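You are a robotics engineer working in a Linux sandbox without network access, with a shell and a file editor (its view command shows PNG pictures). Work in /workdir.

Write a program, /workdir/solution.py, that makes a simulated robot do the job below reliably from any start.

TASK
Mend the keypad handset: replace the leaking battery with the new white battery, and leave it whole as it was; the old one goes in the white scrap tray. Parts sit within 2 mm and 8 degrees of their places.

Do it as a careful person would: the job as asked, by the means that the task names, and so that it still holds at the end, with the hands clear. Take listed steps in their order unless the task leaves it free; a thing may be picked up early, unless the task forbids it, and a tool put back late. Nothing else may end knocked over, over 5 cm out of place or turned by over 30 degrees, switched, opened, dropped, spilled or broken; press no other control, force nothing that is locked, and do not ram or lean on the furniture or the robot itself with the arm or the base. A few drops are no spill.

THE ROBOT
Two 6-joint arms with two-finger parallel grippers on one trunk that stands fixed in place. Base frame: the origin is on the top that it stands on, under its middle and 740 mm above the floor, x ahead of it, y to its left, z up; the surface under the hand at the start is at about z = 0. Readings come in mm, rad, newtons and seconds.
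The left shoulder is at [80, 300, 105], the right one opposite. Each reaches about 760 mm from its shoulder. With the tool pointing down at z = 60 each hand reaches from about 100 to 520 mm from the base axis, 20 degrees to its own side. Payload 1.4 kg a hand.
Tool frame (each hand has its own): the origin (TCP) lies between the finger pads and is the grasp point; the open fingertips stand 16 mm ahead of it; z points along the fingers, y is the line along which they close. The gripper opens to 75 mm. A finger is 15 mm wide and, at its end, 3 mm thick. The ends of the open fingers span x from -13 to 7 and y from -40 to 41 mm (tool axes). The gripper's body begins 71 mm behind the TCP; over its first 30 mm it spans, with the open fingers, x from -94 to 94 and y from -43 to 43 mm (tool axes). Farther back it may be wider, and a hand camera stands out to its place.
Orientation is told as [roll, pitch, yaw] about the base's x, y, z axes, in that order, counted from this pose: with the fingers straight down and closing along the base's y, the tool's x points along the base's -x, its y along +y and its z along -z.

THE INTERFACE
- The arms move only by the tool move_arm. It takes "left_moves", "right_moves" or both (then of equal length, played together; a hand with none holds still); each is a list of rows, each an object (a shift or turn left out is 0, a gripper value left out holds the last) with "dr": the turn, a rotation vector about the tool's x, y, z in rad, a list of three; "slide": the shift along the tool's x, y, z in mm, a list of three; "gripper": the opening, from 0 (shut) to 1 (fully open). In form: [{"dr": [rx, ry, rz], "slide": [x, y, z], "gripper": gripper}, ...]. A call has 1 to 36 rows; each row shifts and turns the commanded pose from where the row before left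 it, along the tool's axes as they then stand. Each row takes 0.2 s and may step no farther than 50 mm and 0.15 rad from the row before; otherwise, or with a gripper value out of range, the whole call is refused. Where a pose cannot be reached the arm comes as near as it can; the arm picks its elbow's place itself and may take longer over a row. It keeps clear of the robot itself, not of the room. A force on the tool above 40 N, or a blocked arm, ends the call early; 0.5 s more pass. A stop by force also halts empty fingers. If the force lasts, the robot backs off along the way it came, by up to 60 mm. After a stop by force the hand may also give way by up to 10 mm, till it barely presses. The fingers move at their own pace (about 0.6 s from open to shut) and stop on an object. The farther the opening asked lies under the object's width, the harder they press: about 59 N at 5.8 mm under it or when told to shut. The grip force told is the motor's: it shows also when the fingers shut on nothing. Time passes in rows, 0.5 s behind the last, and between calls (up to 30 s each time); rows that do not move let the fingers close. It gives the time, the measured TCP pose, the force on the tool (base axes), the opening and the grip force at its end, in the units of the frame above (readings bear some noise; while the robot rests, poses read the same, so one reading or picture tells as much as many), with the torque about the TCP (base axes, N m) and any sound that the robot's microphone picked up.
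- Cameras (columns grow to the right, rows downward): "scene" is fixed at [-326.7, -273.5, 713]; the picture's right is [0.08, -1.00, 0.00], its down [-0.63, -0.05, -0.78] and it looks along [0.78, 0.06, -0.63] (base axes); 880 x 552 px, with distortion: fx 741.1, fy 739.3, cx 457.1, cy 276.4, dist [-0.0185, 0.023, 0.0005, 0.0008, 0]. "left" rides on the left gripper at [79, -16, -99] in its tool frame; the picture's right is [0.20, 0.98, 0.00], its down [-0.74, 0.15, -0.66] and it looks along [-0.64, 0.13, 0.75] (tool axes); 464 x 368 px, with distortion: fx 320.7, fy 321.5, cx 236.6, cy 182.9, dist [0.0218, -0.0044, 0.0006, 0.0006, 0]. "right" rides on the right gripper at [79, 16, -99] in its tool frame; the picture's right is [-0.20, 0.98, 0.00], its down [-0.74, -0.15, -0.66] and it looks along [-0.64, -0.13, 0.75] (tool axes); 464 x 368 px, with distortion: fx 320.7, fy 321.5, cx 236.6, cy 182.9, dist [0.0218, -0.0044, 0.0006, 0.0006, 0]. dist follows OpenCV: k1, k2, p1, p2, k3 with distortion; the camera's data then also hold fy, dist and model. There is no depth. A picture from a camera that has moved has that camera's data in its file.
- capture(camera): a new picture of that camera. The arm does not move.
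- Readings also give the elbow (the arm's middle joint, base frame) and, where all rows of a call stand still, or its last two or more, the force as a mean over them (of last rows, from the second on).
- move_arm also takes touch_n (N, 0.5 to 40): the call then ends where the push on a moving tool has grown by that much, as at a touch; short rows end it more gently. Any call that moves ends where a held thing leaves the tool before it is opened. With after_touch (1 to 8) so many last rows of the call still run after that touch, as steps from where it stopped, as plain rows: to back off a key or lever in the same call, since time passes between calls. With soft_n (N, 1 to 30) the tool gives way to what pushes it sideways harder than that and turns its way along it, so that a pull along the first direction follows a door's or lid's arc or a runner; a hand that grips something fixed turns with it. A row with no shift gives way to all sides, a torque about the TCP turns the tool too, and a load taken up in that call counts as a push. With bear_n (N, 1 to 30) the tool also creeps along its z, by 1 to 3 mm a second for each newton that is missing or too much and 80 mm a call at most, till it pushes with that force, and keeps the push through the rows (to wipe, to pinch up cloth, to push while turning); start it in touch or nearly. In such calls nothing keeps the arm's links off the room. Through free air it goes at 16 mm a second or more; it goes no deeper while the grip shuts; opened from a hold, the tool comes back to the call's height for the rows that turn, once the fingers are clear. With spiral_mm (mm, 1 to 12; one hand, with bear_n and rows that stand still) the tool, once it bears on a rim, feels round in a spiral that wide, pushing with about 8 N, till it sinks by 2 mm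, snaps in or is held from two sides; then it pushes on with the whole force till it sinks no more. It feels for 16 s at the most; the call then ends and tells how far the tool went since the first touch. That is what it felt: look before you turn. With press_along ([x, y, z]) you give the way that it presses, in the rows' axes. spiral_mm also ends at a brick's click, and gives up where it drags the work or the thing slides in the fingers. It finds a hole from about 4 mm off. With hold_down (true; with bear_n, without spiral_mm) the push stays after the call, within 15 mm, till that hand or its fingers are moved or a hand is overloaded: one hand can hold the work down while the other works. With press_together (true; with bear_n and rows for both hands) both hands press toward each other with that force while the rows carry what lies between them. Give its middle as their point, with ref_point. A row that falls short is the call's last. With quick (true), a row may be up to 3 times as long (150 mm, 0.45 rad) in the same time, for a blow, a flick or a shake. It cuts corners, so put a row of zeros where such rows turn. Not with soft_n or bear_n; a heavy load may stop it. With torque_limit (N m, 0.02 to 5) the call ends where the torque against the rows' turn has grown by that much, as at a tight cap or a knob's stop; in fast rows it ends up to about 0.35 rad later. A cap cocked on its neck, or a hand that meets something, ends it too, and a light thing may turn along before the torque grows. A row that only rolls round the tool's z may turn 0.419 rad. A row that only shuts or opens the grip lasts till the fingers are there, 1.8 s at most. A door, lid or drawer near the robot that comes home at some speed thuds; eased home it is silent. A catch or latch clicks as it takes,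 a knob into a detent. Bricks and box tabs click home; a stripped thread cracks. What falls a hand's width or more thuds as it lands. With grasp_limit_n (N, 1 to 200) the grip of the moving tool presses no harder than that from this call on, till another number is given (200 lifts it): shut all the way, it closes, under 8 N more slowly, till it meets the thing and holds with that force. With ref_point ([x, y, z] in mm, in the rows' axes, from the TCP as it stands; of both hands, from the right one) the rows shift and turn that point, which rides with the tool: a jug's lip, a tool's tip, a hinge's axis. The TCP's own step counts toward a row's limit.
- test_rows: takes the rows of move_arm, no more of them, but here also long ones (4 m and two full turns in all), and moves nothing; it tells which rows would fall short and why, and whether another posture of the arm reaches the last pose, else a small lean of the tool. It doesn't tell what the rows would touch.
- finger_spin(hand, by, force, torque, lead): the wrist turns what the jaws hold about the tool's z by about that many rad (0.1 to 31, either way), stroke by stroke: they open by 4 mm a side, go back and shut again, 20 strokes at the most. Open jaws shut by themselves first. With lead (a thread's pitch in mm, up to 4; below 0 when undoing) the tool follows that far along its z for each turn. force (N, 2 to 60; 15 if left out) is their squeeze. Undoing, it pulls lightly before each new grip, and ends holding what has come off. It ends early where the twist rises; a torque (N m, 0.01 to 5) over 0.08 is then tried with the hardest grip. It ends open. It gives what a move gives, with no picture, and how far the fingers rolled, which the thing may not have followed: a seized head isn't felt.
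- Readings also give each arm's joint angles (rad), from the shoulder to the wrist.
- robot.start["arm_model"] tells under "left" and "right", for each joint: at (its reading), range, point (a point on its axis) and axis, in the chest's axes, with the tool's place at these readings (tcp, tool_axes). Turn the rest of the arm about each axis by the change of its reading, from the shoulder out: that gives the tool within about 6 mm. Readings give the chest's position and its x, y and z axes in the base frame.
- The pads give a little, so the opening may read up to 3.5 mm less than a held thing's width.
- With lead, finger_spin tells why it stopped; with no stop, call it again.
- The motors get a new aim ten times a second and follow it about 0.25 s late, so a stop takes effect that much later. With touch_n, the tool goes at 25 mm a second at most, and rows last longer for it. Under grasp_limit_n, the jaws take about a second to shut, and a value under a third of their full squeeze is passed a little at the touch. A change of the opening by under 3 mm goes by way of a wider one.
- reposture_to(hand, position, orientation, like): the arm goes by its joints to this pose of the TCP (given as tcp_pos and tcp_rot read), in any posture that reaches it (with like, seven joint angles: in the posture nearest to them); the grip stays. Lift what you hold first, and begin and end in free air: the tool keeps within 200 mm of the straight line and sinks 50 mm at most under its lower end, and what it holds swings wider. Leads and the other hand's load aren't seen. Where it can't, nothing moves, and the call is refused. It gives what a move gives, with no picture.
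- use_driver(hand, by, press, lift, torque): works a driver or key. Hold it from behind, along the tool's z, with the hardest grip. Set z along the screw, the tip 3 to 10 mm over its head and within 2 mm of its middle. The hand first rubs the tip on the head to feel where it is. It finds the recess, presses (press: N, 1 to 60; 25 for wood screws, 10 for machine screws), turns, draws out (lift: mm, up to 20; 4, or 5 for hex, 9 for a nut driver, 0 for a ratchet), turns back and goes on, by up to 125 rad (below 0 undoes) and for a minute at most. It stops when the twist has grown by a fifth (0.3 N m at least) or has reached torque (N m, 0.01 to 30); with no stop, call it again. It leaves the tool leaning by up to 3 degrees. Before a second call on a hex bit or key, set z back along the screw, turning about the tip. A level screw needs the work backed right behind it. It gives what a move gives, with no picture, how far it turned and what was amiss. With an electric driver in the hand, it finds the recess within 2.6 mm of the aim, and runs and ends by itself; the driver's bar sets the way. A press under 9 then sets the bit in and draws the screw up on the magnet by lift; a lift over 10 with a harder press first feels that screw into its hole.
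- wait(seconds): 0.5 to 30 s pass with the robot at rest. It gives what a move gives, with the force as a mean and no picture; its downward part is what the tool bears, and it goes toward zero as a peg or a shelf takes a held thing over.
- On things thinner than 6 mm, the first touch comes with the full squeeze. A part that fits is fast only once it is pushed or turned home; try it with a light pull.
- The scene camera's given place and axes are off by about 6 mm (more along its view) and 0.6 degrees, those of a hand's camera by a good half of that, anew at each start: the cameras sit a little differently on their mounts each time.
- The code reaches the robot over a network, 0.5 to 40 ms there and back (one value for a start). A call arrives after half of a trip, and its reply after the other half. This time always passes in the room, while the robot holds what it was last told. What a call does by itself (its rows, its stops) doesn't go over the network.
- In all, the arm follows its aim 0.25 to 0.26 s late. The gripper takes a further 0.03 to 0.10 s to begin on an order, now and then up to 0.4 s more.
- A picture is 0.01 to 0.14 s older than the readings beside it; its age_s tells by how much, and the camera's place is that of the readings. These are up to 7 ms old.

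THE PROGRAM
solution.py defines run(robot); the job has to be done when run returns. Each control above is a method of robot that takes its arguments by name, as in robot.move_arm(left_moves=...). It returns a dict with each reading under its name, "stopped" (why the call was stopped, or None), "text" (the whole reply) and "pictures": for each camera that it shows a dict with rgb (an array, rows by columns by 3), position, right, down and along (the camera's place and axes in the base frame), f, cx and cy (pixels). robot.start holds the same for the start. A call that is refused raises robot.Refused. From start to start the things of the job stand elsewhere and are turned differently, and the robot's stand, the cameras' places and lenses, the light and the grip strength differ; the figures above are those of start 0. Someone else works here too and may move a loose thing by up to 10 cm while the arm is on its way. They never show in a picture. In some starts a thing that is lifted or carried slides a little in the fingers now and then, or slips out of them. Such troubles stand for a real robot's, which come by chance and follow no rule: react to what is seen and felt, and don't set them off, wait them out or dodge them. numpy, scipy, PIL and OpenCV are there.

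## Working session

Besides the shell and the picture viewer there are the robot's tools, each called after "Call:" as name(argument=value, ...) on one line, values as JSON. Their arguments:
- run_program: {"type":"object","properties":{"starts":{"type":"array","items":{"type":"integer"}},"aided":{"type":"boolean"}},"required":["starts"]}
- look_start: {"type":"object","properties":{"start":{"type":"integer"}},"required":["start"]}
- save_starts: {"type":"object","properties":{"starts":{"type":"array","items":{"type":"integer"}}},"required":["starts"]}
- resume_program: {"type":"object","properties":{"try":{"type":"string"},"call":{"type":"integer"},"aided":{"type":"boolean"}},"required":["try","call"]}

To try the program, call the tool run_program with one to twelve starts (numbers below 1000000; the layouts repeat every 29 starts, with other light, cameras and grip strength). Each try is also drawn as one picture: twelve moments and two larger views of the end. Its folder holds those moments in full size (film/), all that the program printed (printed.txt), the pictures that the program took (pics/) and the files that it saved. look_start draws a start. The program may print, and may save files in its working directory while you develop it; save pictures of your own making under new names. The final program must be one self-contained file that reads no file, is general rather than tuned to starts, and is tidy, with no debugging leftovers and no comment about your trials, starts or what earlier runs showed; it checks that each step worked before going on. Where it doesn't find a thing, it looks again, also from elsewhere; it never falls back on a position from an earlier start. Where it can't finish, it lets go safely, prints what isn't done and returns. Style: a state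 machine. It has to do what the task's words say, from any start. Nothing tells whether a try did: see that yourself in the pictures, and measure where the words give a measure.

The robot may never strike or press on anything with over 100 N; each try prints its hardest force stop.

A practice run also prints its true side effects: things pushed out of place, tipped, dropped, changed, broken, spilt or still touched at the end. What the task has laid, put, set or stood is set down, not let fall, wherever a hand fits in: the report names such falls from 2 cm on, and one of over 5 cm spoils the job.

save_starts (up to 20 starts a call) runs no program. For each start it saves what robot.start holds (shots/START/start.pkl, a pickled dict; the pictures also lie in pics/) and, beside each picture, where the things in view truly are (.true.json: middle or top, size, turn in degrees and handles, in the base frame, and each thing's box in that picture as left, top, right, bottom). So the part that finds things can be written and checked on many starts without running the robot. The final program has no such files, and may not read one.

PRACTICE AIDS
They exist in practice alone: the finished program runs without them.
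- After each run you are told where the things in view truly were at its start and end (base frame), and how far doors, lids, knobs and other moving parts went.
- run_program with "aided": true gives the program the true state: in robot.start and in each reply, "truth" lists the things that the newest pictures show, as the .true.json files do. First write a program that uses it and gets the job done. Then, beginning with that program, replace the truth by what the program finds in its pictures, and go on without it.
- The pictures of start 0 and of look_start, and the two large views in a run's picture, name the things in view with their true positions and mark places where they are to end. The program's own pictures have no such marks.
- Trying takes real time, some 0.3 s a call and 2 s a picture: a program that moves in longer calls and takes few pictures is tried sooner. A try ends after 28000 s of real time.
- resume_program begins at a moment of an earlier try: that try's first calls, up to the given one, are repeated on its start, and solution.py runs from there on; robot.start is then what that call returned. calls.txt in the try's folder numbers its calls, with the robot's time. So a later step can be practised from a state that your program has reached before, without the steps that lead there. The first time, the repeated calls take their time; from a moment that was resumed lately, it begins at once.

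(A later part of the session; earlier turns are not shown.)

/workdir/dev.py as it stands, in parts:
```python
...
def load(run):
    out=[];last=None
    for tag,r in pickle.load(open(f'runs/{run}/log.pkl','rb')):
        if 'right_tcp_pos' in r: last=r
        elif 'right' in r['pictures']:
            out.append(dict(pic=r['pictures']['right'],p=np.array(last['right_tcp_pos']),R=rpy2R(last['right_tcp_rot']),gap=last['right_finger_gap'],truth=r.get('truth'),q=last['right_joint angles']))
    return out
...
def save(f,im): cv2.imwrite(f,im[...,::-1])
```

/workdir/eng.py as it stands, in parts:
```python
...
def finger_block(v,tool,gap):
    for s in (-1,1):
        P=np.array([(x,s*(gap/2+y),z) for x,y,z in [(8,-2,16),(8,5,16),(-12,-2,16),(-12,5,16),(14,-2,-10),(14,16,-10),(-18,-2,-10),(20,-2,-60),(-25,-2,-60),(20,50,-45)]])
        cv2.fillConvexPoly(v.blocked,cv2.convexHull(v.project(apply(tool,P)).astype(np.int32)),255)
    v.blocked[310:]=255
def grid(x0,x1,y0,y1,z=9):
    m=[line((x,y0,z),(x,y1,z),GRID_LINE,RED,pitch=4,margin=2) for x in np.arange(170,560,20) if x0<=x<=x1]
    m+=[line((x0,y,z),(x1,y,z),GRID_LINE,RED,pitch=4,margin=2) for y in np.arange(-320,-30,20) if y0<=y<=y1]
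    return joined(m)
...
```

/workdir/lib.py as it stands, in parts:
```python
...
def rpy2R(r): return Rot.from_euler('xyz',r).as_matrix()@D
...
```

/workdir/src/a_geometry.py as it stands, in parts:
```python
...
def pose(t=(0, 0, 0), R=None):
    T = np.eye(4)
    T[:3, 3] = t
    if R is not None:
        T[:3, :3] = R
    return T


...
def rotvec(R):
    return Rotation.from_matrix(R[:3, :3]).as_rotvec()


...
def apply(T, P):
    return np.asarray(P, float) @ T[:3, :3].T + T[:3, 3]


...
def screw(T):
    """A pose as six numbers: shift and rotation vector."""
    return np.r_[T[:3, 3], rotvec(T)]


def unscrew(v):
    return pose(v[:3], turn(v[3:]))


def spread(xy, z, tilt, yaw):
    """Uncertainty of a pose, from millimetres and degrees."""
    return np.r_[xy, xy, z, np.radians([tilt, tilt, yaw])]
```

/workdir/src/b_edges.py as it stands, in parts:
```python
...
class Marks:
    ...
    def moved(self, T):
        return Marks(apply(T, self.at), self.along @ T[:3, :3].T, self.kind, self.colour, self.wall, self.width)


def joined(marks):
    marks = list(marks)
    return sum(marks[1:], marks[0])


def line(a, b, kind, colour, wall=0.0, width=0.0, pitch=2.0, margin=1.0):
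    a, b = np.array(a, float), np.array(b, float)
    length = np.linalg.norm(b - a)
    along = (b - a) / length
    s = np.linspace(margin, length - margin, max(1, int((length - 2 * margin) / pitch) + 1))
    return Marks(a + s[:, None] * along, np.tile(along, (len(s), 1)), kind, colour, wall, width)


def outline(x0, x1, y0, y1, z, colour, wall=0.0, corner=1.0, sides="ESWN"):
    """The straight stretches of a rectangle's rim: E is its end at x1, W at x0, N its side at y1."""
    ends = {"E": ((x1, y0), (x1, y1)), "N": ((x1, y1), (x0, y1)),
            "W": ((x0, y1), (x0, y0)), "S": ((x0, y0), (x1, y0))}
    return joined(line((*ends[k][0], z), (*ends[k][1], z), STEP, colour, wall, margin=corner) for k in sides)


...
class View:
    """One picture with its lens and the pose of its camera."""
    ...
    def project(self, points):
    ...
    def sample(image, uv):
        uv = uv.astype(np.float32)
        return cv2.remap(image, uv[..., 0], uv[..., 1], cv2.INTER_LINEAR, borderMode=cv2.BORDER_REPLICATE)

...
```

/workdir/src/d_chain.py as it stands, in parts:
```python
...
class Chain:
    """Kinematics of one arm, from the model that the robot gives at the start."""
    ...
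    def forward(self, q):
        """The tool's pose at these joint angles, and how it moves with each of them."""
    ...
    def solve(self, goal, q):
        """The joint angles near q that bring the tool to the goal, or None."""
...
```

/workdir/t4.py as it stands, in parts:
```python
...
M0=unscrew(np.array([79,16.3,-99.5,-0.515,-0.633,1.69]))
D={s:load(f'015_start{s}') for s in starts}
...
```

View /workdir/v/m.png

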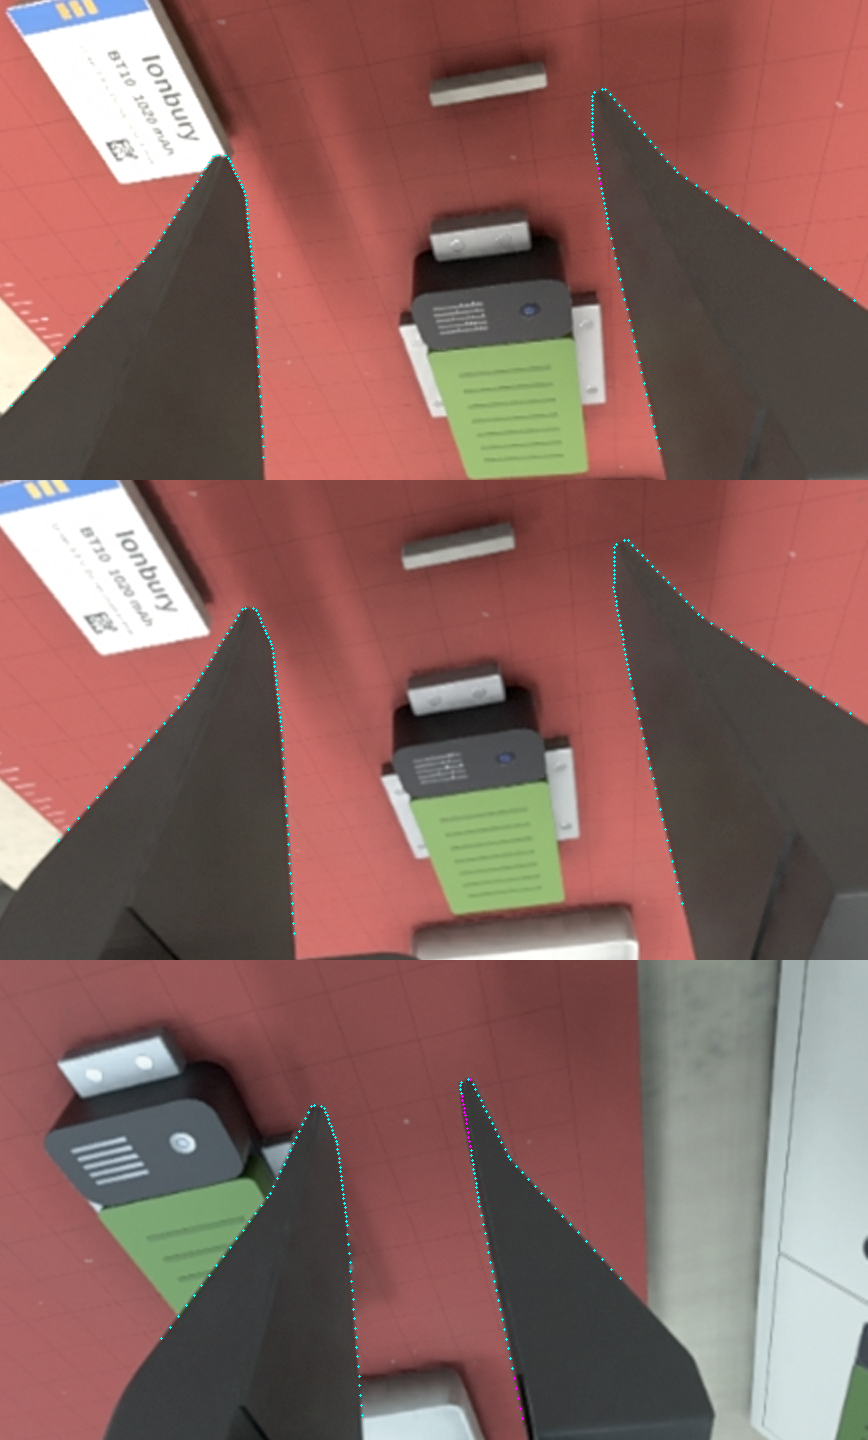

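```bash
cd /workdir; cat > t6.py <<'EOF'
import pickle,numpy as np
np.set_printoptions(precision=1,suppress=True,linewidth=200)
for s in (2,5,7):
    L=pickle.load(open(f'runs/014_start{s}/id.pkl','rb'))
    q=np.array([l[1] for l in L])*1e3; m=np.array([l[2] for l in L])*1e3
    for a,b in ((0,67),(67,134)):
        e=(q-m)[a+1:b]; d=np.diff(m[a:b],axis=0); tri=np.array([l[0]=='tri' for l in L[a+1:b]])
        for nm,sel in (('tri',tri),('rnd',~tri)):
          print(s,a,nm,' | '.join('%5.1f±%.1f %5.1f±%.1f'%(e[sel&(d[:,j]>3),j].mean(),e[sel&(d[:,j]>3),j].std(),e[sel&(d[:,j]<-3),j].mean(),e[sel&(d[:,j]<-3),j].std()) for j in range(6)))
        print('     max',e.max(0),'min',e.min(0))
EOF
python3 t6.py 2>/dev/null
cat > t7.py <<'EOF'
from t4 import *
Vx,A=pickle.load(open('fing.pkl','rb'))
G=grid(170,550,-320,-40); I=np.eye(4)
solids=[(I,(298,-187,9),(422,-133,29)),(I,(328,-198,9),(392,-122,16)),(I,(288,-175,9),(432,-145,16))]
F=outline(330,390,-134.3,-124.7,15.75,ANY,7)+outline(330,390,-195.2,-185.6,15.75,ANY,7)+outline(287.8,299.4,-175,-145,15.75,ANY,7)+outline(420.6,432,-175,-145,15.75,ANY,7)
for s in starts:
  for k in (13,16,17,19):
    d=D[s][k]; v=View(d['pic']); tool=pose(d['p'],d['R']); mount=inv(unscrew(A[s]))@M0
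    if k==13: tt=tool@pose((0,0,3)); sg=spread(4,2,2.5,2.5); rs=(40,16,6,0)
    else: tt=C@tool; sg=spread(1.5,1.5,.8,.6); rs=(8,0)
    v.T=tt@mount; finger_block(v,tt,d['gap']); piv=pose((tt[0,3],tt[1,3],9))
    for reach in rs:
        g=G[np.linalg.norm(G.at-v.T[:3,3],axis=1)<260]
        red=cv2.erode(v.colours[RED],np.ones((7,7)))
        g=(g[v.sample(red,v.project(g.at)[None])[0]>.5]+F).moved(inv(piv))
        f=v.fit(g,piv,sg,solids,reach=reach); v.T=piv@inv(f.T)@v.T
    true=v.T@inv(mount); C=true@inv(tool)
    tips=apply(true,[(x,y*(d['gap']/2+1),12.85) for x in (-2.8,7.4) for y in (-1,1)])
    print(s,k,round(f.share,2),d['p'],(true[:3,3]-d['p']).round(1),np.degrees(rotvec(C)).round(1),'tips',(tips[:,2]-9).round(2))
EOF
python3 t7.py
```

```text
2 0 tri   3.8±0.9  -6.2±0.7 |   nan±nan -16.5±0.8 |  10.2±0.3  -3.5±0.0 |   3.1±2.5 -11.9±3.6 |   9.7±2.8  -7.2±2.1 |   6.1±2.4  -8.7±2.7
2 0 rnd   4.3±1.4  -5.6±2.1 |   9.9±2.0 -16.4±0.6 |   5.6±0.0  -2.1±9.4 |   2.1±3.1 -11.6±2.6 |   8.2±1.7  -5.3±2.6 |   5.1±2.8  -7.7±3.8
     max [ 7.  12.6 16.9 11.2 16.  13.1] min [ -9.4 -22.5 -14.  -19.2 -12.8 -14. ]
2 67 tri   2.3±0.1  -4.9±1.0 |  -2.5±0.3  -8.8±0.9 |  10.8±1.9  -0.2±0.0 |   4.1±2.0 -13.1±1.9 |   6.4±2.9  -8.2±2.2 |   2.1±3.4 -10.9±3.3
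2 67 rnd   3.0±1.9  -5.6±2.1 |   4.3±3.1  -8.7±3.6 |  11.2±2.0  -5.1±2.1 |   4.1±2.5 -12.7±4.3 |   6.8±2.0  -6.0±3.6 |   4.9±3.2  -8.9±3.6
     max [ 8.3  9.9 19.8  9.4 15.3 13.6] min [-11.8 -17.2 -10.2 -17.9 -14.8 -15.2]
5 0 tri   3.1±1.1  -1.4±2.5 |   7.5±0.0 -16.3±1.1 |   8.7±1.3  -7.9±0.4 |   7.1±2.6  -9.5±1.9 |   7.5±2.3  -9.7±1.8 |   5.6±2.5  -5.0±2.6
5 0 rnd   3.7±3.0  -2.9±2.4 |   6.2±4.3 -19.8±0.0 |   8.6±4.1  -2.4±3.8 |   7.0±5.0  -7.8±3.5 |   5.3±2.6  -7.3±2.2 |   4.6±4.5  -5.7±3.2
     max [ 8.4 11.8 15.9 17.1 11.6 13.1] min [ -5.9 -21.3 -16.9 -17.  -14.2 -11.9]
5 67 tri  -4.2±1.2  -1.8±2.5 |  -1.3±0.0  -6.6±2.3 |   9.3±2.0   nan±nan |   9.7±2.8 -11.6±2.2 |   2.4±1.7  -6.7±1.9 |  -1.2±5.5  -7.1±3.6
5 67 rnd   1.4±3.1  -6.0±3.2 |   2.6±4.4 -11.2±3.4 |  11.1±2.9  -5.0±2.8 |   6.2±2.9 -10.6±4.0 |   4.8±2.9  -8.6±2.7 |   3.4±4.1  -8.7±3.8
     max [ 6.  10.6 15.8 15.5 12.6 11.1] min [-10.9 -20.3 -14.1 -18.7 -14.2 -18. ]
7 0 tri   3.1±1.1  -5.3±0.0 |   nan±nan -15.4±0.8 |   4.3±1.1  -5.2±6.5 |   6.9±3.2  -6.4±2.9 |   7.0±2.3  -5.3±2.0 |   5.6±2.8  -4.6±1.8
7 0 rnd   6.0±1.2  -3.8±2.2 |  11.6±2.2 -15.8±0.3 |   4.1±2.5  -8.5±2.5 |   4.6±2.8  -6.6±4.7 |   7.4±2.1  -4.8±2.6 |   5.3±2.5  -4.8±1.7
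     max [ 7.9 14.8 12.3 17.3 13.2 10.8] min [ -8.1 -18.6 -14.1 -11.7 -10.8 -12.6]
7 67 tri   1.5±2.6  -3.1±2.3 |   6.7±0.0  -7.6±2.2 |   6.3±2.1  -8.3±1.7 |   4.7±2.0  -8.8±2.0 |   6.4±2.1  -6.3±1.8 |   5.4±1.2  -5.5±3.1
7 67 rnd   3.2±2.3  -4.6±2.5 |   4.8±2.2  -8.2±6.5 |   6.5±4.2  -6.8±2.1 |   5.8±1.8  -7.5±3.1 |   5.8±3.3  -5.3±3.4 |   2.7±3.2  -4.0±3.8
     max [ 6.4  9.1 12.8 13.  13.1 11.1] min [ -9.7 -15.4 -11.5 -14.5 -13.2 -13. ]
0 13 0.96 [300.3 -81.5  37.6] [ 0.6  5.6 -3.8] [ 0.3 -2.9 -1.3] tips [12.13 12.2  11.58 11.65]
0 16 0.92 [300.5 -81.3  26.8] [ 0.4  5.4 -3.7] [ 0.3 -2.9 -1.2] tips [1.33 1.45 0.77 0.88]
0 17 0.92 [300.5 -81.3  26.7] [ 0.5  5.3 -3.7] [ 0.3 -2.9 -1.2] tips [1.31 1.43 0.75 0.86]
0 19 0.91 [300.4 -81.2  26.5] [ 0.6  5.2 -3.5] [ 0.4 -2.9 -1.3] tips [1.28 1.4  0.72 0.84]
1 13 0.9 [301.3 -79.8  38.6] [ 3.1 -4.3 -2.4] [-0.3  1.1  1.5] tips [14.45 14.1  14.62 14.28]
1 16 0.86 [300.6 -80.3  26.3] [ 3.1 -4.2 -2.3] [-0.3  1.   1.5] tips [2.31 1.88 2.5  2.08]
1 17 0.83 [301.  -80.1  24.9] [ 2.9 -4.2 -2.1] [-0.3  1.1  1.5] tips [1.07 0.68 1.26 0.87]
1 19 0.83 [300.9 -80.   24.6] [ 3.  -4.3 -1.9] [-0.4  1.1  1.5] tips [1.03 0.65 1.22 0.84]
2 13 0.95 [299.5 -79.4  37. ] [ 6.1 -7.9 -4.3] [-2.6  1.2 -1.3] tips [11.73  9.89 12.   10.16]
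2 16 0.9 [299.4 -79.1  27.5] [ 5.9 -8.3 -4.3] [-2.6  1.2 -1.3] tips [2.19 0.34 2.46 0.62]
2 17 0.9 [299.5 -79.   27.2] [ 5.8 -8.4 -4. ] [-2.6  1.2 -1.3] tips [2.17 0.32 2.44 0.6 ]
2 19 0.9 [299.5 -78.7  26.7] [ 5.8 -8.7 -3.6] [-2.5  1.2 -1.3] tips [2.09 0.27 2.36 0.55]
4 13 0.86 [300.8 -80.1  38.4] [ 6.7  9.5 -3.8] [-3.9  1.2  2.3] tips [14.05 11.45 14.21 11.61]
4 16 0.82 [301.3 -79.5  27.5] [ 6.6  9.6 -3.7] [-3.9  1.2  2.3] tips [3.22 0.63 3.37 0.79]
4 17 0.83 [301.5 -79.7  27.3] [ 6.4  9.8 -3.5] [-3.9  1.2  2.3] tips [3.21 0.63 3.37 0.79]
4 19 0.81 [301.5 -79.7  26.7] [ 6.4  9.8 -3. ] [-4.   1.3  2.3] tips [3.13 0.58 3.28 0.73]
10 13 0.93 [300.1 -80.2  37.4] [ 0.6  4.6 -2.8] [ 1.2 -2.4  3.5] tips [12.55 13.12 12.13 12.7 ]
10 16 0.9 [300.8 -79.2  25.6] [ 0.4  4.6 -2.7] [ 1.1 -2.5  3.5] tips [0.93 1.47 0.51 1.05]
10 17 0.9 [300.5 -78.9  25.6] [ 0.7  4.4 -2.7] [ 1.1 -2.5  3.5] tips [0.91 1.45 0.48 1.03]
10 19 0.92 [300.5 -78.7  25.2] [ 0.7  4.2 -2.3] [ 1.1 -2.4  3.5] tips [0.88 1.43 0.46 1.  ]
12 13 0.96 [300.  -79.7  39.5] [ 1.2 -4.  -2.8] [ 1.2  1.3 -2.7] tips [14.45 15.14 14.68 15.37]
12 16 0.92 [299.9 -79.   27.4] [ 1.4 -4.1 -3.1] [ 1.1  1.2 -2.7] tips [2.03 2.68 2.27 2.92]
12 17 0.91 [300.1 -79.2  25.8] [ 1.1 -4.  -3. ] [ 1.2  1.3 -2.7] tips [0.6  1.28 0.83 1.51]
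12 19 0.92 [299.9 -78.9  25.6] [ 1.3 -4.3 -2.8] [ 1.1  1.3 -2.7] tips [0.56 1.23 0.78 1.46]
17 13 0.96 [300.2 -80.   38. ] [ 5.2 -4.6 -3.8] [-2.9 -1.1  1.8] tips [13.39 11.4  13.18 11.19]
17 16 0.94 [299.8 -80.   27.3] [ 5.4 -4.5 -3.9] [-2.9 -1.1  1.8] tips [2.64 0.65 2.43 0.44]
17 17 0.94 [299.8 -79.9  27. ] [ 5.4 -4.5 -3.6] [-3.  -1.1  1.8] tips [2.61 0.61 2.4  0.4 ]
17 19 0.96 [300.  -79.8  26.6] [ 5.2 -4.6 -3.3] [-3.  -1.1  1.8] tips [2.54 0.55 2.33 0.35]
26 13 0.96 [299.6 -81.2  38.3] [ 0.8 -1.3 -2.3] [ 1.5  1.3 -2.3] tips [13.55 14.53 13.8  14.78]
26 16 0.93 [300.2 -80.9  26.8] [ 0.8 -1.2 -2.4] [ 1.5  1.3 -2.2] tips [2.   2.98 2.25 3.22]
26 17 0.94 [300.1 -80.7  25. ] [ 0.8 -1.5 -2.3] [ 1.6  1.4 -2.3] tips [0.32 1.31 0.56 1.55]
26 19 0.94 [300.4 -80.9  24.7] [ 0.5 -1.3 -2. ] [ 1.6  1.4 -2.2] tips [0.29 1.3  0.53 1.53]
34 13 0.97 [300.6 -81.   37.4] [-2.3  6.4 -2.9] [ 3.4 -1.1  3.6] tips [11.61 13.82 11.41 13.62]
34 16 0.94 [299.2 -81.3  26.5] [-1.8  6.  -2.9] [ 3.4 -1.1  3.6] tips [0.68 2.9  0.48 2.7 ]
34 17 0.94 [299.5 -81.3  25.9] [-2.   6.1 -2.7] [ 3.4 -1.1  3.6] tips [0.27 2.51 0.08 2.31]
34 19 0.95 [299.4 -81.2  25.7] [-1.9  6.  -2.6] [ 3.4 -1.1  3.6] tips [0.23 2.47 0.03 2.27]
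```

```bash
cd /workdir; cat > t6.py <<'EOF'
from eng import *
exec(open('src/d_chain.py').read())
np.set_printoptions(precision=2,suppress=True,linewidth=200)
for s in (2,5,7):
    ch=Chain(pickle.load(open(f'shots/{s}/start.pkl','rb')),'right')
    L=pickle.load(open(f'runs/014_start{s}/id.pkl','rb'))
    tau=np.array([ch.forward(l[2])[1].T@np.r_[np.array(l[3])/1000,l[4]] for l in L]); e=np.array([l[1]-l[2] for l in L])
    for a,b in ((1,67),(68,134)):
        print(s,[np.polyfit(e[a:b,j],tau[a:b,j],1).round(2) for j in range(6)],[np.corrcoef(e[a:b,j],tau[a:b,j])[0,1].round(2) for j in range(6)])
# pressing
from lib import rpy2R
for s in (0,2,17):
    ch=Chain(pickle.load(open(f'shots/{s}/start.pkl','rb')),'right')
    R=[r for t,r in pickle.load(open(f'runs/015_start{s}/log.pkl','rb')) if 'right_tcp_pos' in r]
    for r0,r1 in ((R[-5],R[-2]),):
        q=ch.solve(pose(r1['right_tcp_pos'],rpy2R(r1['right_tcp_rot'])),ch.rest); J=ch.forward(q)[1]
        de=np.linalg.solve(J,[0,0,-12-(r1['right_tcp_pos'][2]-r0['right_tcp_pos'][2]),0,0,0])
        dt=J.T@(np.r_[np.array(r1['right_wrist_force'])/1000,r1['right_torque']]-np.r_[np.array(r0['right_wrist_force'])/1000,r0['right_torque']])
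        print(de*1000,dt,dt/de)
print(J)
EOF
python3 t6.py
```

```text
2 [array([-25.68,  -0.02]), array([8.33, 0.19]), array([-68.06,   0.39]), array([20.72,  0.12]), array([0.13, 0.01]), array([-7.11, -0.02])] [np.float64(-0.55), np.float64(0.23), np.float64(-0.63), np.float64(0.3), np.float64(0.01), np.float64(-0.66)]
2 [array([-18.22,  -0.03]), array([5.47, 0.06]), array([-67.39,   0.26]), array([13.8 ,  0.02]), array([ 3.64, -0.01]), array([-6.37, -0.  ])] [np.float64(-0.63), np.float64(0.16), np.float64(-0.75), np.float64(0.33), np.float64(0.2), np.float64(-0.66)]
5 [array([-23.53,   0.02]), array([1.8 , 0.03]), array([-49.57,  -0.01]), array([14.52, -0.09]), array([ 0.53, -0.  ]), array([-6.01,  0.01])] [np.float64(-0.43), np.float64(0.05), np.float64(-0.48), np.float64(0.23), np.float64(0.04), np.float64(-0.48)]
5 [array([-13.7 ,  -0.02]), array([11.66,  0.04]), array([-66.69,   0.13]), array([10.03, -0.06]), array([ 0.67, -0.03]), array([-5.78, -0.01])] [np.float64(-0.42), np.float64(0.37), np.float64(-0.72), np.float64(0.24), np.float64(0.03), np.float64(-0.53)]
7 [array([-24.07,  -0.02]), array([1.65, 0.09]), array([-79.67,  -0.1 ]), array([19.34, -0.09]), array([0.36, 0.01]), array([-6.22,  0.01])] [np.float64(-0.54), np.float64(0.04), np.float64(-0.67), np.float64(0.25), np.float64(0.02), np.float64(-0.51)]
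7 [array([-14.25,   0.01]), array([12.97,  0.11]), array([-63.43,   0.15]), array([17.75,  0.06]), array([ 0.36, -0.02]), array([-4.04, -0.01])] [np.float64(-0.46), np.float64(0.45), np.float64(-0.74), np.float64(0.33), np.float64(0.02), np.float64(-0.35)]
[ -0.   14.5  28.5 -43.   -0.    0. ] [-0.46 -2.45 -2.63 -0.45  0.13 -0.  ] [ 4.85e+17 -1.69e+02 -9.23e+01  1.04e+01 -7.63e+16 -3.84e+14]
[  0.    13.75  27.27 -41.02  -0.    -0.  ] [-0.09 -2.25 -1.39  0.29 -0.21  0.04] [-3.96e+16 -1.63e+02 -5.10e+01 -7.04e+00  4.48e+17 -5.43e+16]
[ -0.    13.98  27.54 -41.52   0.     0.  ] [-0.7  -2.62 -2.34 -0.25  0.05 -0.02] [ 5.47e+17 -1.88e+02 -8.48e+01  6.12e+00  1.24e+16 -1.53e+16]
[[-220.1   -61.96 -255.06 -190.06  101.97   -0.07]
 [ 240.    -48.03 -197.7  -147.32 -131.4    44.08]
 [   0.   -304.53 -204.47   34.01  -26.9     0.09]
 [   0.     -0.61   -0.61   -0.61   -0.79    0.  ]
 [   0.      0.79    0.79    0.79   -0.61    0.  ]
 [   1.      0.      0.     -0.     -0.     -1.  ]]
```

```bash
cd /workdir; cat > src/e_models.py <<'EOF'
# ---------------------------------------------------------------- the things of the job
# The board's frame has its origin in the middle of the nest, on the board, with x toward the
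# handset's foot. A part's frame has its origin in the middle of its top, with x along its length.

HERE = np.eye(4)
FENCE, DECK, BLOCKS, HEAD = 6.75, 7.75, 13.75, 19.85        # heights over the board
BAY = 14.45                                                 # the bay's middle along the handset
FENCE_PLAN = [(-30, 30, 25.6, 35.2), (-30, 30, -35.2, -25.6), (-72.1, -60.6, -15.1, 15.1), (60.6, 72.1, -15.1, 15.1)]
FENCES = joined(outline(*plan, FENCE, ANY, FENCE, 1.5) for plan in FENCE_PLAN)
FENCE_SOLIDS = [(HERE, (x0, y0, 0), (x1, y1, FENCE)) for x0, x1, y0, y1 in FENCE_PLAN]

HANDSET = (joined(line((x, -18, HEAD), (x, -2, HEAD), LIGHT_LINE, ANY, width=1.3, pitch=1.5)
                  for x in -45.8 + 3.0 * np.arange(-2, 3))
           + outline(-60, -31, -25, 25, HEAD - 0.1, GREY, 19.0, 8.0, "SWN"))
SIM_CARD = outline(4.6, 29.6, -7.55, 7.55, 8.3, ANY)
HANDSET_BOXES = [((-60, -25, 0), (60, 25, DECK)), ((-60, -25, 0), (-31, 25, HEAD - 0.2)),
                 ((-28.3, -22.6, 0), (-12.5, 22.6, BLOCKS)), ((41.3, -22.6, 0), (57.3, 22.6, BLOCKS))]
HANDSET_BOXES += [((x, y, 0), (x + 10.6, y + 5.1, BLOCKS)) for x in (-12.5, 30.7) for y in (-22.6, 17.5)]

# One finger's edge against the board, from the middle of its tip: forward, outward, up.
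FINGER = np.array([(-5.95, 20.05, 57.6), (-5.94, 7.62, 27.86), (-6.1, 2.56, 0.68), (-5.08, 0.2, 0.34),
                   (5.08, 0.09, 0.54), (17.64, 0.15, 14.17), (48.47, 2.22, 48.28)])


def finger_edges(gap):
    return [(FINGER + (0, gap / 2, 0)) * (1, side, 1) for side in (1, -1)]


def finger_marks(gap):
    left, right = finger_edges(gap)
    return joined(line(a, b, STEP, GREY, pitch=1.2, margin=0.6)
                  for edge in (left[::-1], right) for a, b in zip(edge, edge[1:]))


def grid_marks(phase, middle, radius=150.0):
    """The board's printed squares round a point."""
    xs, ys = (p + 20.0 * np.arange(np.ceil((m - radius - p) / 20), (m + radius - p) / 20)
              for p, m in zip(phase, middle))
    lines = [((x, ys[0], 0), (x, ys[-1], 0)) for x in xs] + [((xs[0], y, 0), (xs[-1], y, 0)) for y in ys]
    return joined(line(a, b, GRID_LINE, RED, pitch=4.0, margin=2.0) for a, b in lines)


class Thing:
    """What a thing looks like: its size, its marks, and patches (colour, weight, rectangles) seen from above."""

    def __init__(self, name, size, marks, patches, symmetric=True):
        self.name, self.marks, self.patches, self.symmetric = name, marks, patches, symmetric
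        self.length, self.width, self.height = size
        self.box = ((-self.length / 2, -self.width / 2, -self.height), (self.length / 2, self.width / 2, 0.0))
        self.corners = np.array(np.meshgrid(*zip(*self.box))).reshape(3, -1).T


class Part(Thing):
    """A thing that the hand moves. Seated, its top is at seat; the fingertips go depth below its top."""

    def __init__(self, name, size, marks, patches, seat, depth, squeeze, snaps):
        super().__init__(name, size, marks, patches, symmetric=snaps)
        self.seat, self.depth, self.squeeze, self.snaps = seat, depth, squeeze, snaps


def ring(x0, x1, y0, y1, inner=2.0, outer=8.0):
    a, b = inner, outer
    return [(x0 - b, x1 + b, y1 + a, y1 + b), (x0 - b, x1 + b, y0 - b, y0 - a),
            (x0 - b, x0 - a, y0 - a, y1 + a), (x1 + a, x1 + b, y0 - a, y1 + a)]


def plate(name, size, colour, corner, ribs, rib_size, seat, depth):
    plan = (-size[0] / 2, size[0] / 2, -size[1] / 2, size[1] / 2)
    marks = outline(*plan, 0, colour, size[2], corner) + joined(
        line((x, -rib_size[0] / 2, 0), (x, rib_size[0] / 2, 0), DARK_LINE, ANY, width=rib_size[1], pitch=3.0)
        for x in ribs)
    return Part(name, size, marks, [(colour, 1, [plan]), (colour, -1, ring(*plan))], seat, depth, 200, True)


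def battery(name):
    plan, band = (-26.5, 26.5, -17, 17), (-26.5, -19.6, -17, 17)
    marks = (outline(*plan, 0, ANY, 6.0, 1.5, "ESN") + outline(*band, 0, BLUE, 6.0, 1.5, "W")
             + outline(*band, 0, BLUE, 0.0, 1.5, "E"))
    patches = [(BLUE, 0.8, [band]), (BLUE, -0.8, ring(*band)), (RED, -0.2, [plan]), (RED, 0.2, ring(*plan))]
    return Part(name, (53, 34, 6), marks, patches, BLOCKS, 5.2, 35, False)


COVER = plate("green cover", (89.9, 50, 11), GREEN, 5.0, 10.0 * np.arange(-3, 4), (32, 2.4), 19.65, 9.0)
LID = plate("yellow lid", (64.1, 42, 4), YELLOW, 6.0, (-16, 0, 16), (30, 1.5), 17.65, 7.5)
OLD_BATTERY, NEW_BATTERY = battery("leaking battery"), battery("new battery")
TRAY_PLAN = (-42.5, 42.5, -57.5, 57.5)
TRAY = Thing("scrap tray", (85, 115, 20),
             outline(*TRAY_PLAN, 0, PALE, 20.0, 10.0) + outline(-39.5, 39.5, -54.5, 54.5, 0, ANY, 0.0, 10.0),
             [(PALE, 1, [TRAY_PLAN]), (RED, 1, ring(*TRAY_PLAN, 8.0, 18.0))])
TRAY_FLOOR = 4.0
RAIL_PLAN = [(x - 2, x + 2, -15, 15) for x in (-18, 18)]
RAILS = Thing("empty rails", (40, 30, FENCE), joined(outline(*plan, 0, ANY, FENCE) for plan in RAIL_PLAN),
              [(RED, -1, RAIL_PLAN), (RED, 1, [(-8, 8, -15, 15)] + ring(-20, 20, -15, 15, 7.0, 12.0))])
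EOF
cat > t8.py <<'EOF'
from t4 import *
Vx,A=pickle.load(open('fing.pkl','rb'))
exec(open('src/e_models.py').read())
TIP=pose((0,0,16),np.diag([-1.,1,-1]))
for s in starts:
    ref=unscrew(A[s])@pose((2.3,0,13.3),np.diag([-1.,1,-1])); out=[]
    for k in (0,1,3,4,5,6,8):
        v=View(D[s][k]['pic']); v.T=inv(TIP)@M0; v.blocked[310:]=255
        f=v.fit(finger_marks(D[s][k]['gap']),HERE,spread(4,4,.3,.3),reach=30)
        e=screw(inv(inv(TIP)@ref)@f.T); out.append('%5.1f%5.1f%5.1f %.2f'%(*e[:3],f.share))
    print(s,' |'.join(out))
ims=[]
for s in starts:
    ims.append(np.vstack([D[s][k]['pic']['rgb'][::2,::2] for k in (0,2,3,4,5)]))
save('v/m.png',np.hstack(ims))
EOF
python3 t8.py
```

```text
0   0.0 -0.1  0.1 0.34 |  3.6 -2.6 -5.8 0.09 | -0.1 -0.0  0.1 0.77 |  1.2-14.6 -1.1 0.04 |  4.4 -3.1 -7.2 0.17 | -0.0 -0.0  0.1 0.48 | -0.1 -0.0  0.2 0.19
1  -0.5  0.1  0.5 0.28 |  3.8 -5.2 -1.1 0.13 | -0.3  0.0  0.3 0.79 | -6.2-10.4 -0.7 0.08 |  1.6 -4.0  4.4 0.18 | -0.2  0.1  0.3 0.30 |-12.0  3.9  8.1 0.19
2  -0.3 -0.2  0.1 0.35 |  7.2 -0.7 -6.8 0.08 | -0.2 -0.0  0.1 0.71 |  5.8 -6.1 -4.8 0.10 | -0.2 -0.2  0.1 0.24 | 10.8  5.4-11.0 0.21 |  8.3 -4.0-11.0 0.17
4   0.2  0.0 -0.0 0.33 |  3.6 -0.0  4.8 0.13 | -0.1  0.0  0.0 0.73 |  3.0 -4.6  1.8 0.09 | -0.3 -0.3  1.9 0.20 |  0.2  0.4  0.8 0.17 | -1.3  1.5  5.8 0.21
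10   0.1  0.1  0.0 0.33 | -9.2 -1.8 14.3 0.15 |  0.0  0.0  0.0 0.67 | -4.0  2.9  6.5 0.16 | -5.3  3.8  8.6 0.25 | -0.1  0.1  0.2 0.43 |  0.6  4.2  9.2 0.19
12  -0.3 -0.0  0.2 0.34 |  3.5  0.4  1.8 0.16 | -0.2 -0.0  0.2 0.78 |-11.2  1.4 -1.0 0.06 | -0.2  0.0  0.3 0.27 | -6.5  9.4-13.2 0.16 | -7.4  3.5  9.4 0.24
17   0.0 -0.0  0.0 0.36 |  3.0 -4.1  0.1 0.19 | -0.1  0.0  0.0 0.81 | -3.6-13.6 -4.7 0.09 |  0.0 -0.2 -0.1 0.23 | -0.0 -0.0  0.0 0.32 |  0.0 -0.3 -0.2 0.23
26   5.1 -3.6 -8.2 0.21 | 14.2  2.4 -2.5 0.16 |  0.0  0.0  0.0 0.73 |  9.6 -9.8 -7.1 0.09 |  2.5 -1.8 -4.0 0.14 | 11.9  5.5-14.0 0.25 | 10.8 -2.9 -2.6 0.17
34  -0.1 -0.0 -0.0 0.35 |  1.8  6.6 -9.6 0.10 |  0.0  0.0 -0.0 0.75 | -6.2 -7.6 -3.2 0.04 |  0.7  0.2 -3.2 0.16 | -0.1 -0.0 -0.1 0.62 |  3.4  2.2 -0.9 0.20
```

View /workdir/v/m.png

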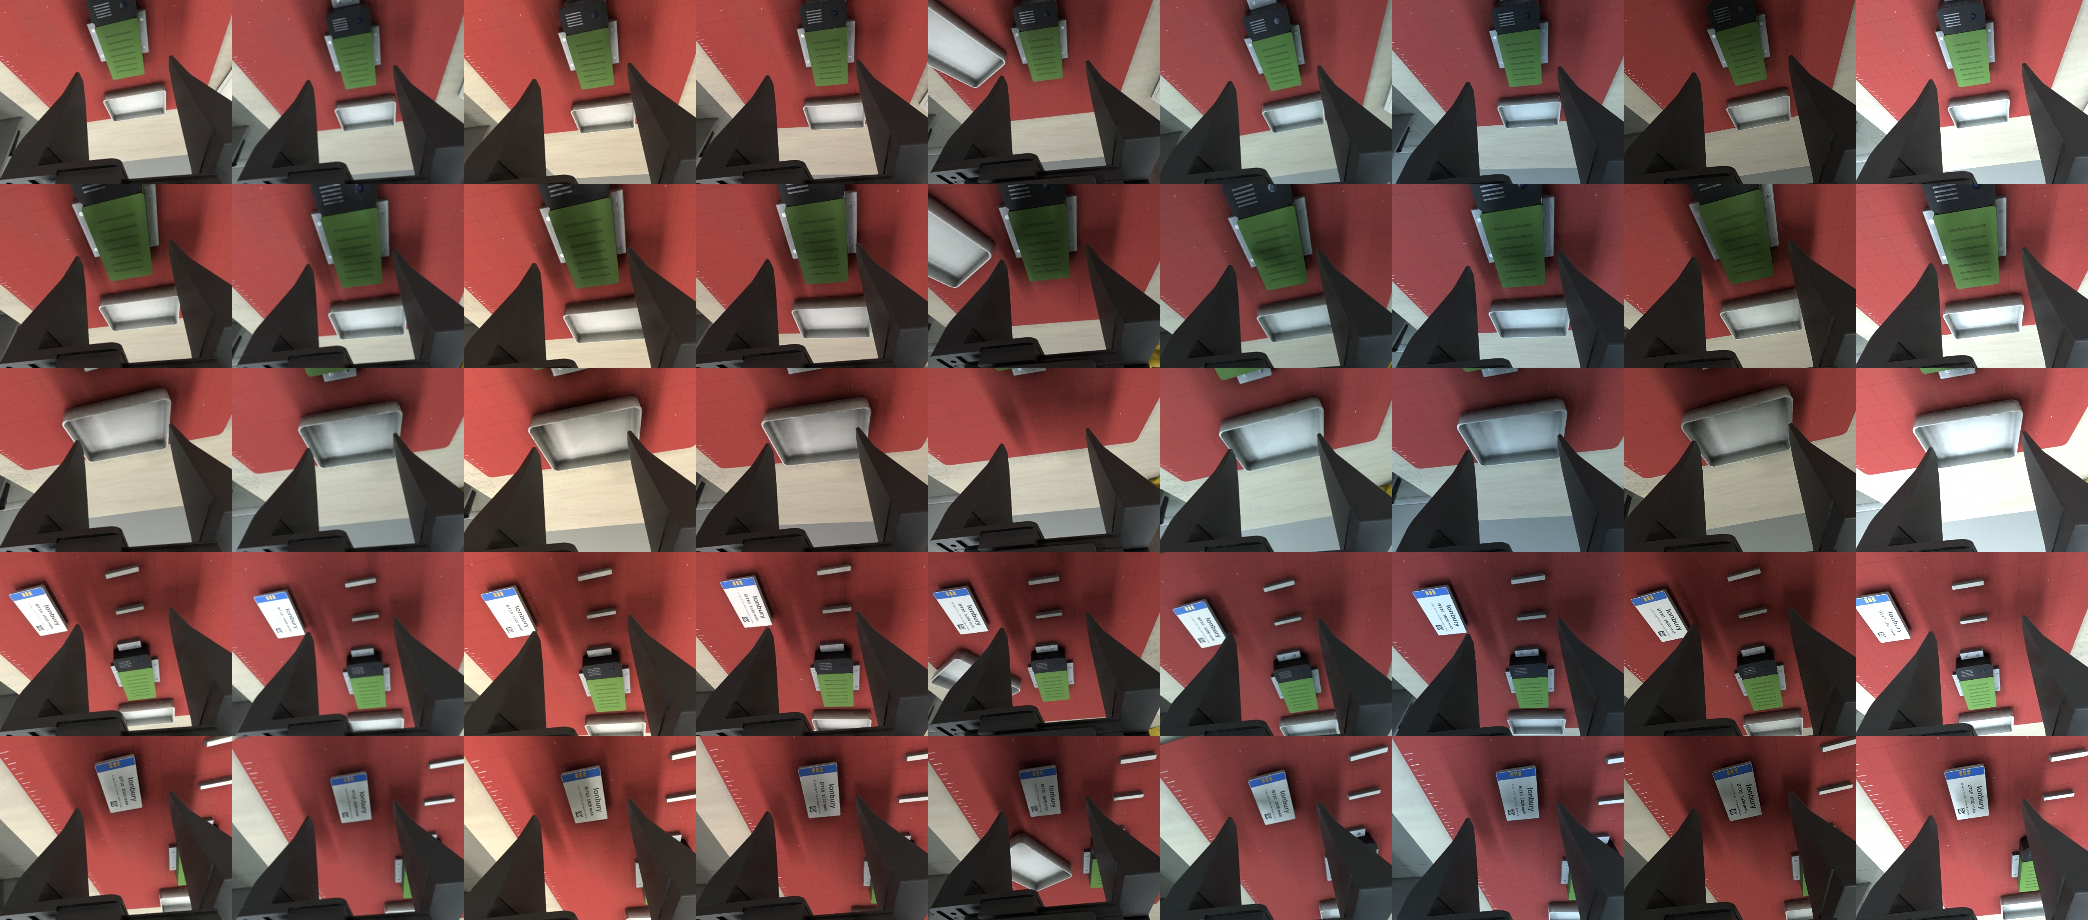

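```bash
cd /workdir; sed -i 's/for edge in (left\[::-1\], right)/for edge in (left, right[::-1])/' src/e_models.py; python3 t8.py; cat > t9.py <<'EOF'
from t4 import *
np.set_printoptions(precision=2)
def board(im):
    r,g,b=im.reshape(-1,3).T.astype(float); m=(r>1.5*g)&(r>1.3*b)&(g<1.5*b)&(r>60)&(r<240)
    return np.array([1,np.median(g[m]/r[m]),np.median(b[m]/r[m])]),m.mean()
for s in starts:
    print(s,[board(D[s][k]['pic']['rgb'])[0][1:] for k in (0,2,4,5,6)])
    for k,name,pt in ((2,'cover',(230,100)),(0,'cover',(250,100)),(5,'batt',(225,75)),(4,'finger',(110,260))):
        im=D[s][k]['pic']['rgb']; c=np.median(im[pt[1]-8:pt[1]+8,pt[0]-8:pt[0]+8].reshape(-1,3),0); b,_=board(im)
        print('    ',name,c,(c*np.array([1,.42,.42])/b).round(0),end='')
    print()
print([ (board(pickle.load(open(f'shots/{i}/start.pkl','rb'))['pictures']['right']['rgb'])[0][1:].round(2).tolist()) for i in range(40)])
EOF
python3 t9.py
```

```text
0  -0.0 -0.0  0.1 1.00 | -0.0 -0.0  0.0 0.98 | -0.1 -0.0  0.1 0.99 |  0.1 -0.1 -0.0 1.00 |  0.1 -0.1 -0.0 0.98 | -0.0 -0.0  0.0 0.98 | -0.2  0.0  0.4 0.97
1  -0.2  0.0  0.2 1.00 | -0.1  0.0  0.1 0.99 | -0.2  0.0  0.3 0.98 | -0.1  0.0  0.1 0.99 | -0.0 -0.1 -0.1 0.97 | -0.1 -0.0  0.1 0.98 | -0.1  0.0  0.1 0.93
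2  -0.2 -0.0  0.1 0.99 | -0.1 -0.1  0.0 0.98 | -0.2 -0.0  0.1 0.97 | -0.1 -0.1  0.0 0.99 | -0.0 -0.1 -0.0 0.95 | -0.1 -0.1  0.0 1.00 |  0.1 -0.2 -0.5 0.97
4  -0.0  0.0  0.0 0.99 |  0.1 -0.0 -0.1 0.99 | -0.1  0.0  0.0 0.98 |  0.1 -0.1 -0.1 0.97 |  0.2 -0.1 -0.1 0.89 |  0.1 -0.0 -0.1 0.98 | -0.0 -0.0  0.2 0.93
10  -0.0  0.0 -0.0 1.00 |  0.0  0.0 -0.0 0.99 | -0.0  0.0  0.0 1.00 |  0.1 -0.0 -0.1 1.00 |  0.1 -0.1 -0.1 1.00 | -0.0  0.0  0.0 0.99 | -0.2  0.0  0.3 0.97
12  -0.2  0.0  0.2 0.98 | -0.1 -0.1  0.1 1.00 | -0.2  0.0  0.2 1.00 | -0.1 -0.1  0.1 0.98 | -0.1 -0.1  0.1 0.96 | -0.0 -0.0  0.1 0.97 | -0.3  0.0  0.2 0.96
17  -0.1  0.0  0.0 1.00 | -0.0 -0.0 -0.0 0.99 | -0.1  0.0  0.1 0.98 |  0.0 -0.0  0.0 1.00 |  0.1 -0.1 -0.0 0.96 | -0.0 -0.0  0.0 1.00 | -0.4  0.0  0.6 0.92
26  -0.0  0.0  0.0 1.00 |  0.1 -0.0 -0.0 0.99 | -0.0  0.0  0.0 1.00 |  0.1 -0.1 -0.1 0.95 |  0.0 -0.0  0.0 0.89 |  0.1 -0.0 -0.1 0.92 |  0.4 -0.1 -0.6 0.95
34  -0.0 -0.0 -0.1 1.00 |  0.0 -0.0 -0.1 1.00 | -0.0  0.0 -0.0 0.99 |  0.1 -0.0 -0.2 1.00 |  0.1 -0.1 -0.2 1.00 | -0.1 -0.0 -0.1 0.98 | -0.6  0.1  0.9 0.99
0 [array([0.44, 0.41]), array([0.44, 0.41]), array([0.43, 0.4 ]), array([0.43, 0.41]), array([0.43, 0.4 ])]
     cover [48. 65. 33.] [48. 63. 34.]     cover [ 93. 125.  69.] [ 93. 120.  70.]     batt [148. 152. 146.] [148. 147. 151.]     finger [45. 41. 38.] [45. 40. 40.]
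1 [array([0.45, 0.44]), array([0.45, 0.44]), array([0.45, 0.44]), array([0.45, 0.44]), array([0.45, 0.44])]
     cover [55. 78. 41.] [55. 72. 39.]     cover [ 70. 100.  56.] [70. 93. 53.]     batt [55. 25. 24.] [55. 23. 23.]     finger [43. 42. 41.] [43. 39. 40.]
2 [array([0.42, 0.38]), array([0.42, 0.38]), array([0.42, 0.37]), array([0.42, 0.38]), array([0.41, 0.37])]
     cover [45. 58. 28.] [45. 58. 31.]     cover [ 82.  104.   57.5] [ 82. 103.  63.]     batt [84. 74. 71.] [84. 74. 79.]     finger [47. 40. 35.] [47. 40. 40.]
4 [array([0.42, 0.4 ]), array([0.42, 0.39]), array([0.41, 0.38]), array([0.41, 0.39]), array([0.41, 0.39])]
     cover [45. 60. 30.] [45. 60. 32.]     cover [76. 98. 55.] [76. 98. 58.]     batt [ 36.  58. 104.] [ 36.  59. 113.]     finger [34. 30. 26.] [34. 31. 28.]
10 [array([0.43, 0.42]), array([0.43, 0.41]), array([0.43, 0.41]), array([0.43, 0.41]), array([0.42, 0.4 ])]
     cover [31. 45. 21.] [31. 44. 22.]     cover [67. 92. 51.] [67. 89. 51.]     batt [39.  46.  63.5] [39. 45. 65.]     finger [31. 28. 25.] [31. 28. 26.]
12 [array([0.48, 0.48]), array([0.48, 0.48]), array([0.47, 0.47]), array([0.48, 0.48]), array([0.47, 0.46])]
     cover [52. 81. 44.] [52. 71. 39.]     cover [ 73. 113.  64.] [73. 98. 56.]     batt [50.  78.5 78. ] [50. 69. 69.]     finger [32. 33. 32.] [32. 29. 29.]
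17 [array([0.49, 0.52]), array([0.5 , 0.52]), array([0.48, 0.51]), array([0.49, 0.52]), array([0.49, 0.51])]
     cover [47. 76. 44.] [47. 64. 35.]     cover [62. 97. 59.] [62. 83. 48.]     batt [ 36.  72. 141.] [ 36.  61. 114.]     finger [30. 33. 36.] [30. 29. 30.]
26 [array([0.42, 0.4 ]), array([0.43, 0.4 ]), array([0.42, 0.39]), array([0.43, 0.4 ]), array([0.42, 0.39])]
     cover [38. 55. 25.] [38. 54. 26.]     cover [47. 66. 34.] [47. 65. 36.]     batt [51.  56.  84.5] [51. 55. 89.]     finger [28. 26. 23.] [28. 26. 25.]
34 [array([0.48, 0.48]), array([0.48, 0.48]), array([0.47, 0.47]), array([0.47, 0.47]), array([0.47, 0.47])]
     cover [ 70. 102.  57.] [70. 90. 50.]     cover [108. 155.  91.] [108. 137.  80.]     batt [ 78.5  99.5 159. ] [ 78.  89. 142.]     finger [50. 50. 49.] [50. 45. 44.]
[[0.43, 0.4], [0.45, 0.43], [0.4, 0.36], [0.44, 0.43], [0.41, 0.39], [0.43, 0.42], [0.44, 0.42], [0.42, 0.4], [0.42, 0.42], [0.43, 0.41], [0.43, 0.41], [0.45, 0.44], [0.47, 0.47], [0.44, 0.43], [0.47, 0.46], [0.43, 0.4], [0.42, 0.4], [0.49, 0.51], [0.42, 0.4], [0.45, 0.46], [0.44, 0.41], [0.45, 0.43], [0.42, 0.4], [0.43, 0.42], [0.43, 0.42], [0.44, 0.42], [0.41, 0.38], [0.44, 0.44], [0.43, 0.42], [0.44, 0.42], [0.44, 0.41], [0.42, 0.4], [0.42, 0.39], [0.44, 0.41], [0.47, 0.47], [0.43, 0.4], [0.42, 0.4], [0.45, 0.41], [0.41, 0.39], [0.44, 0.41]]
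```

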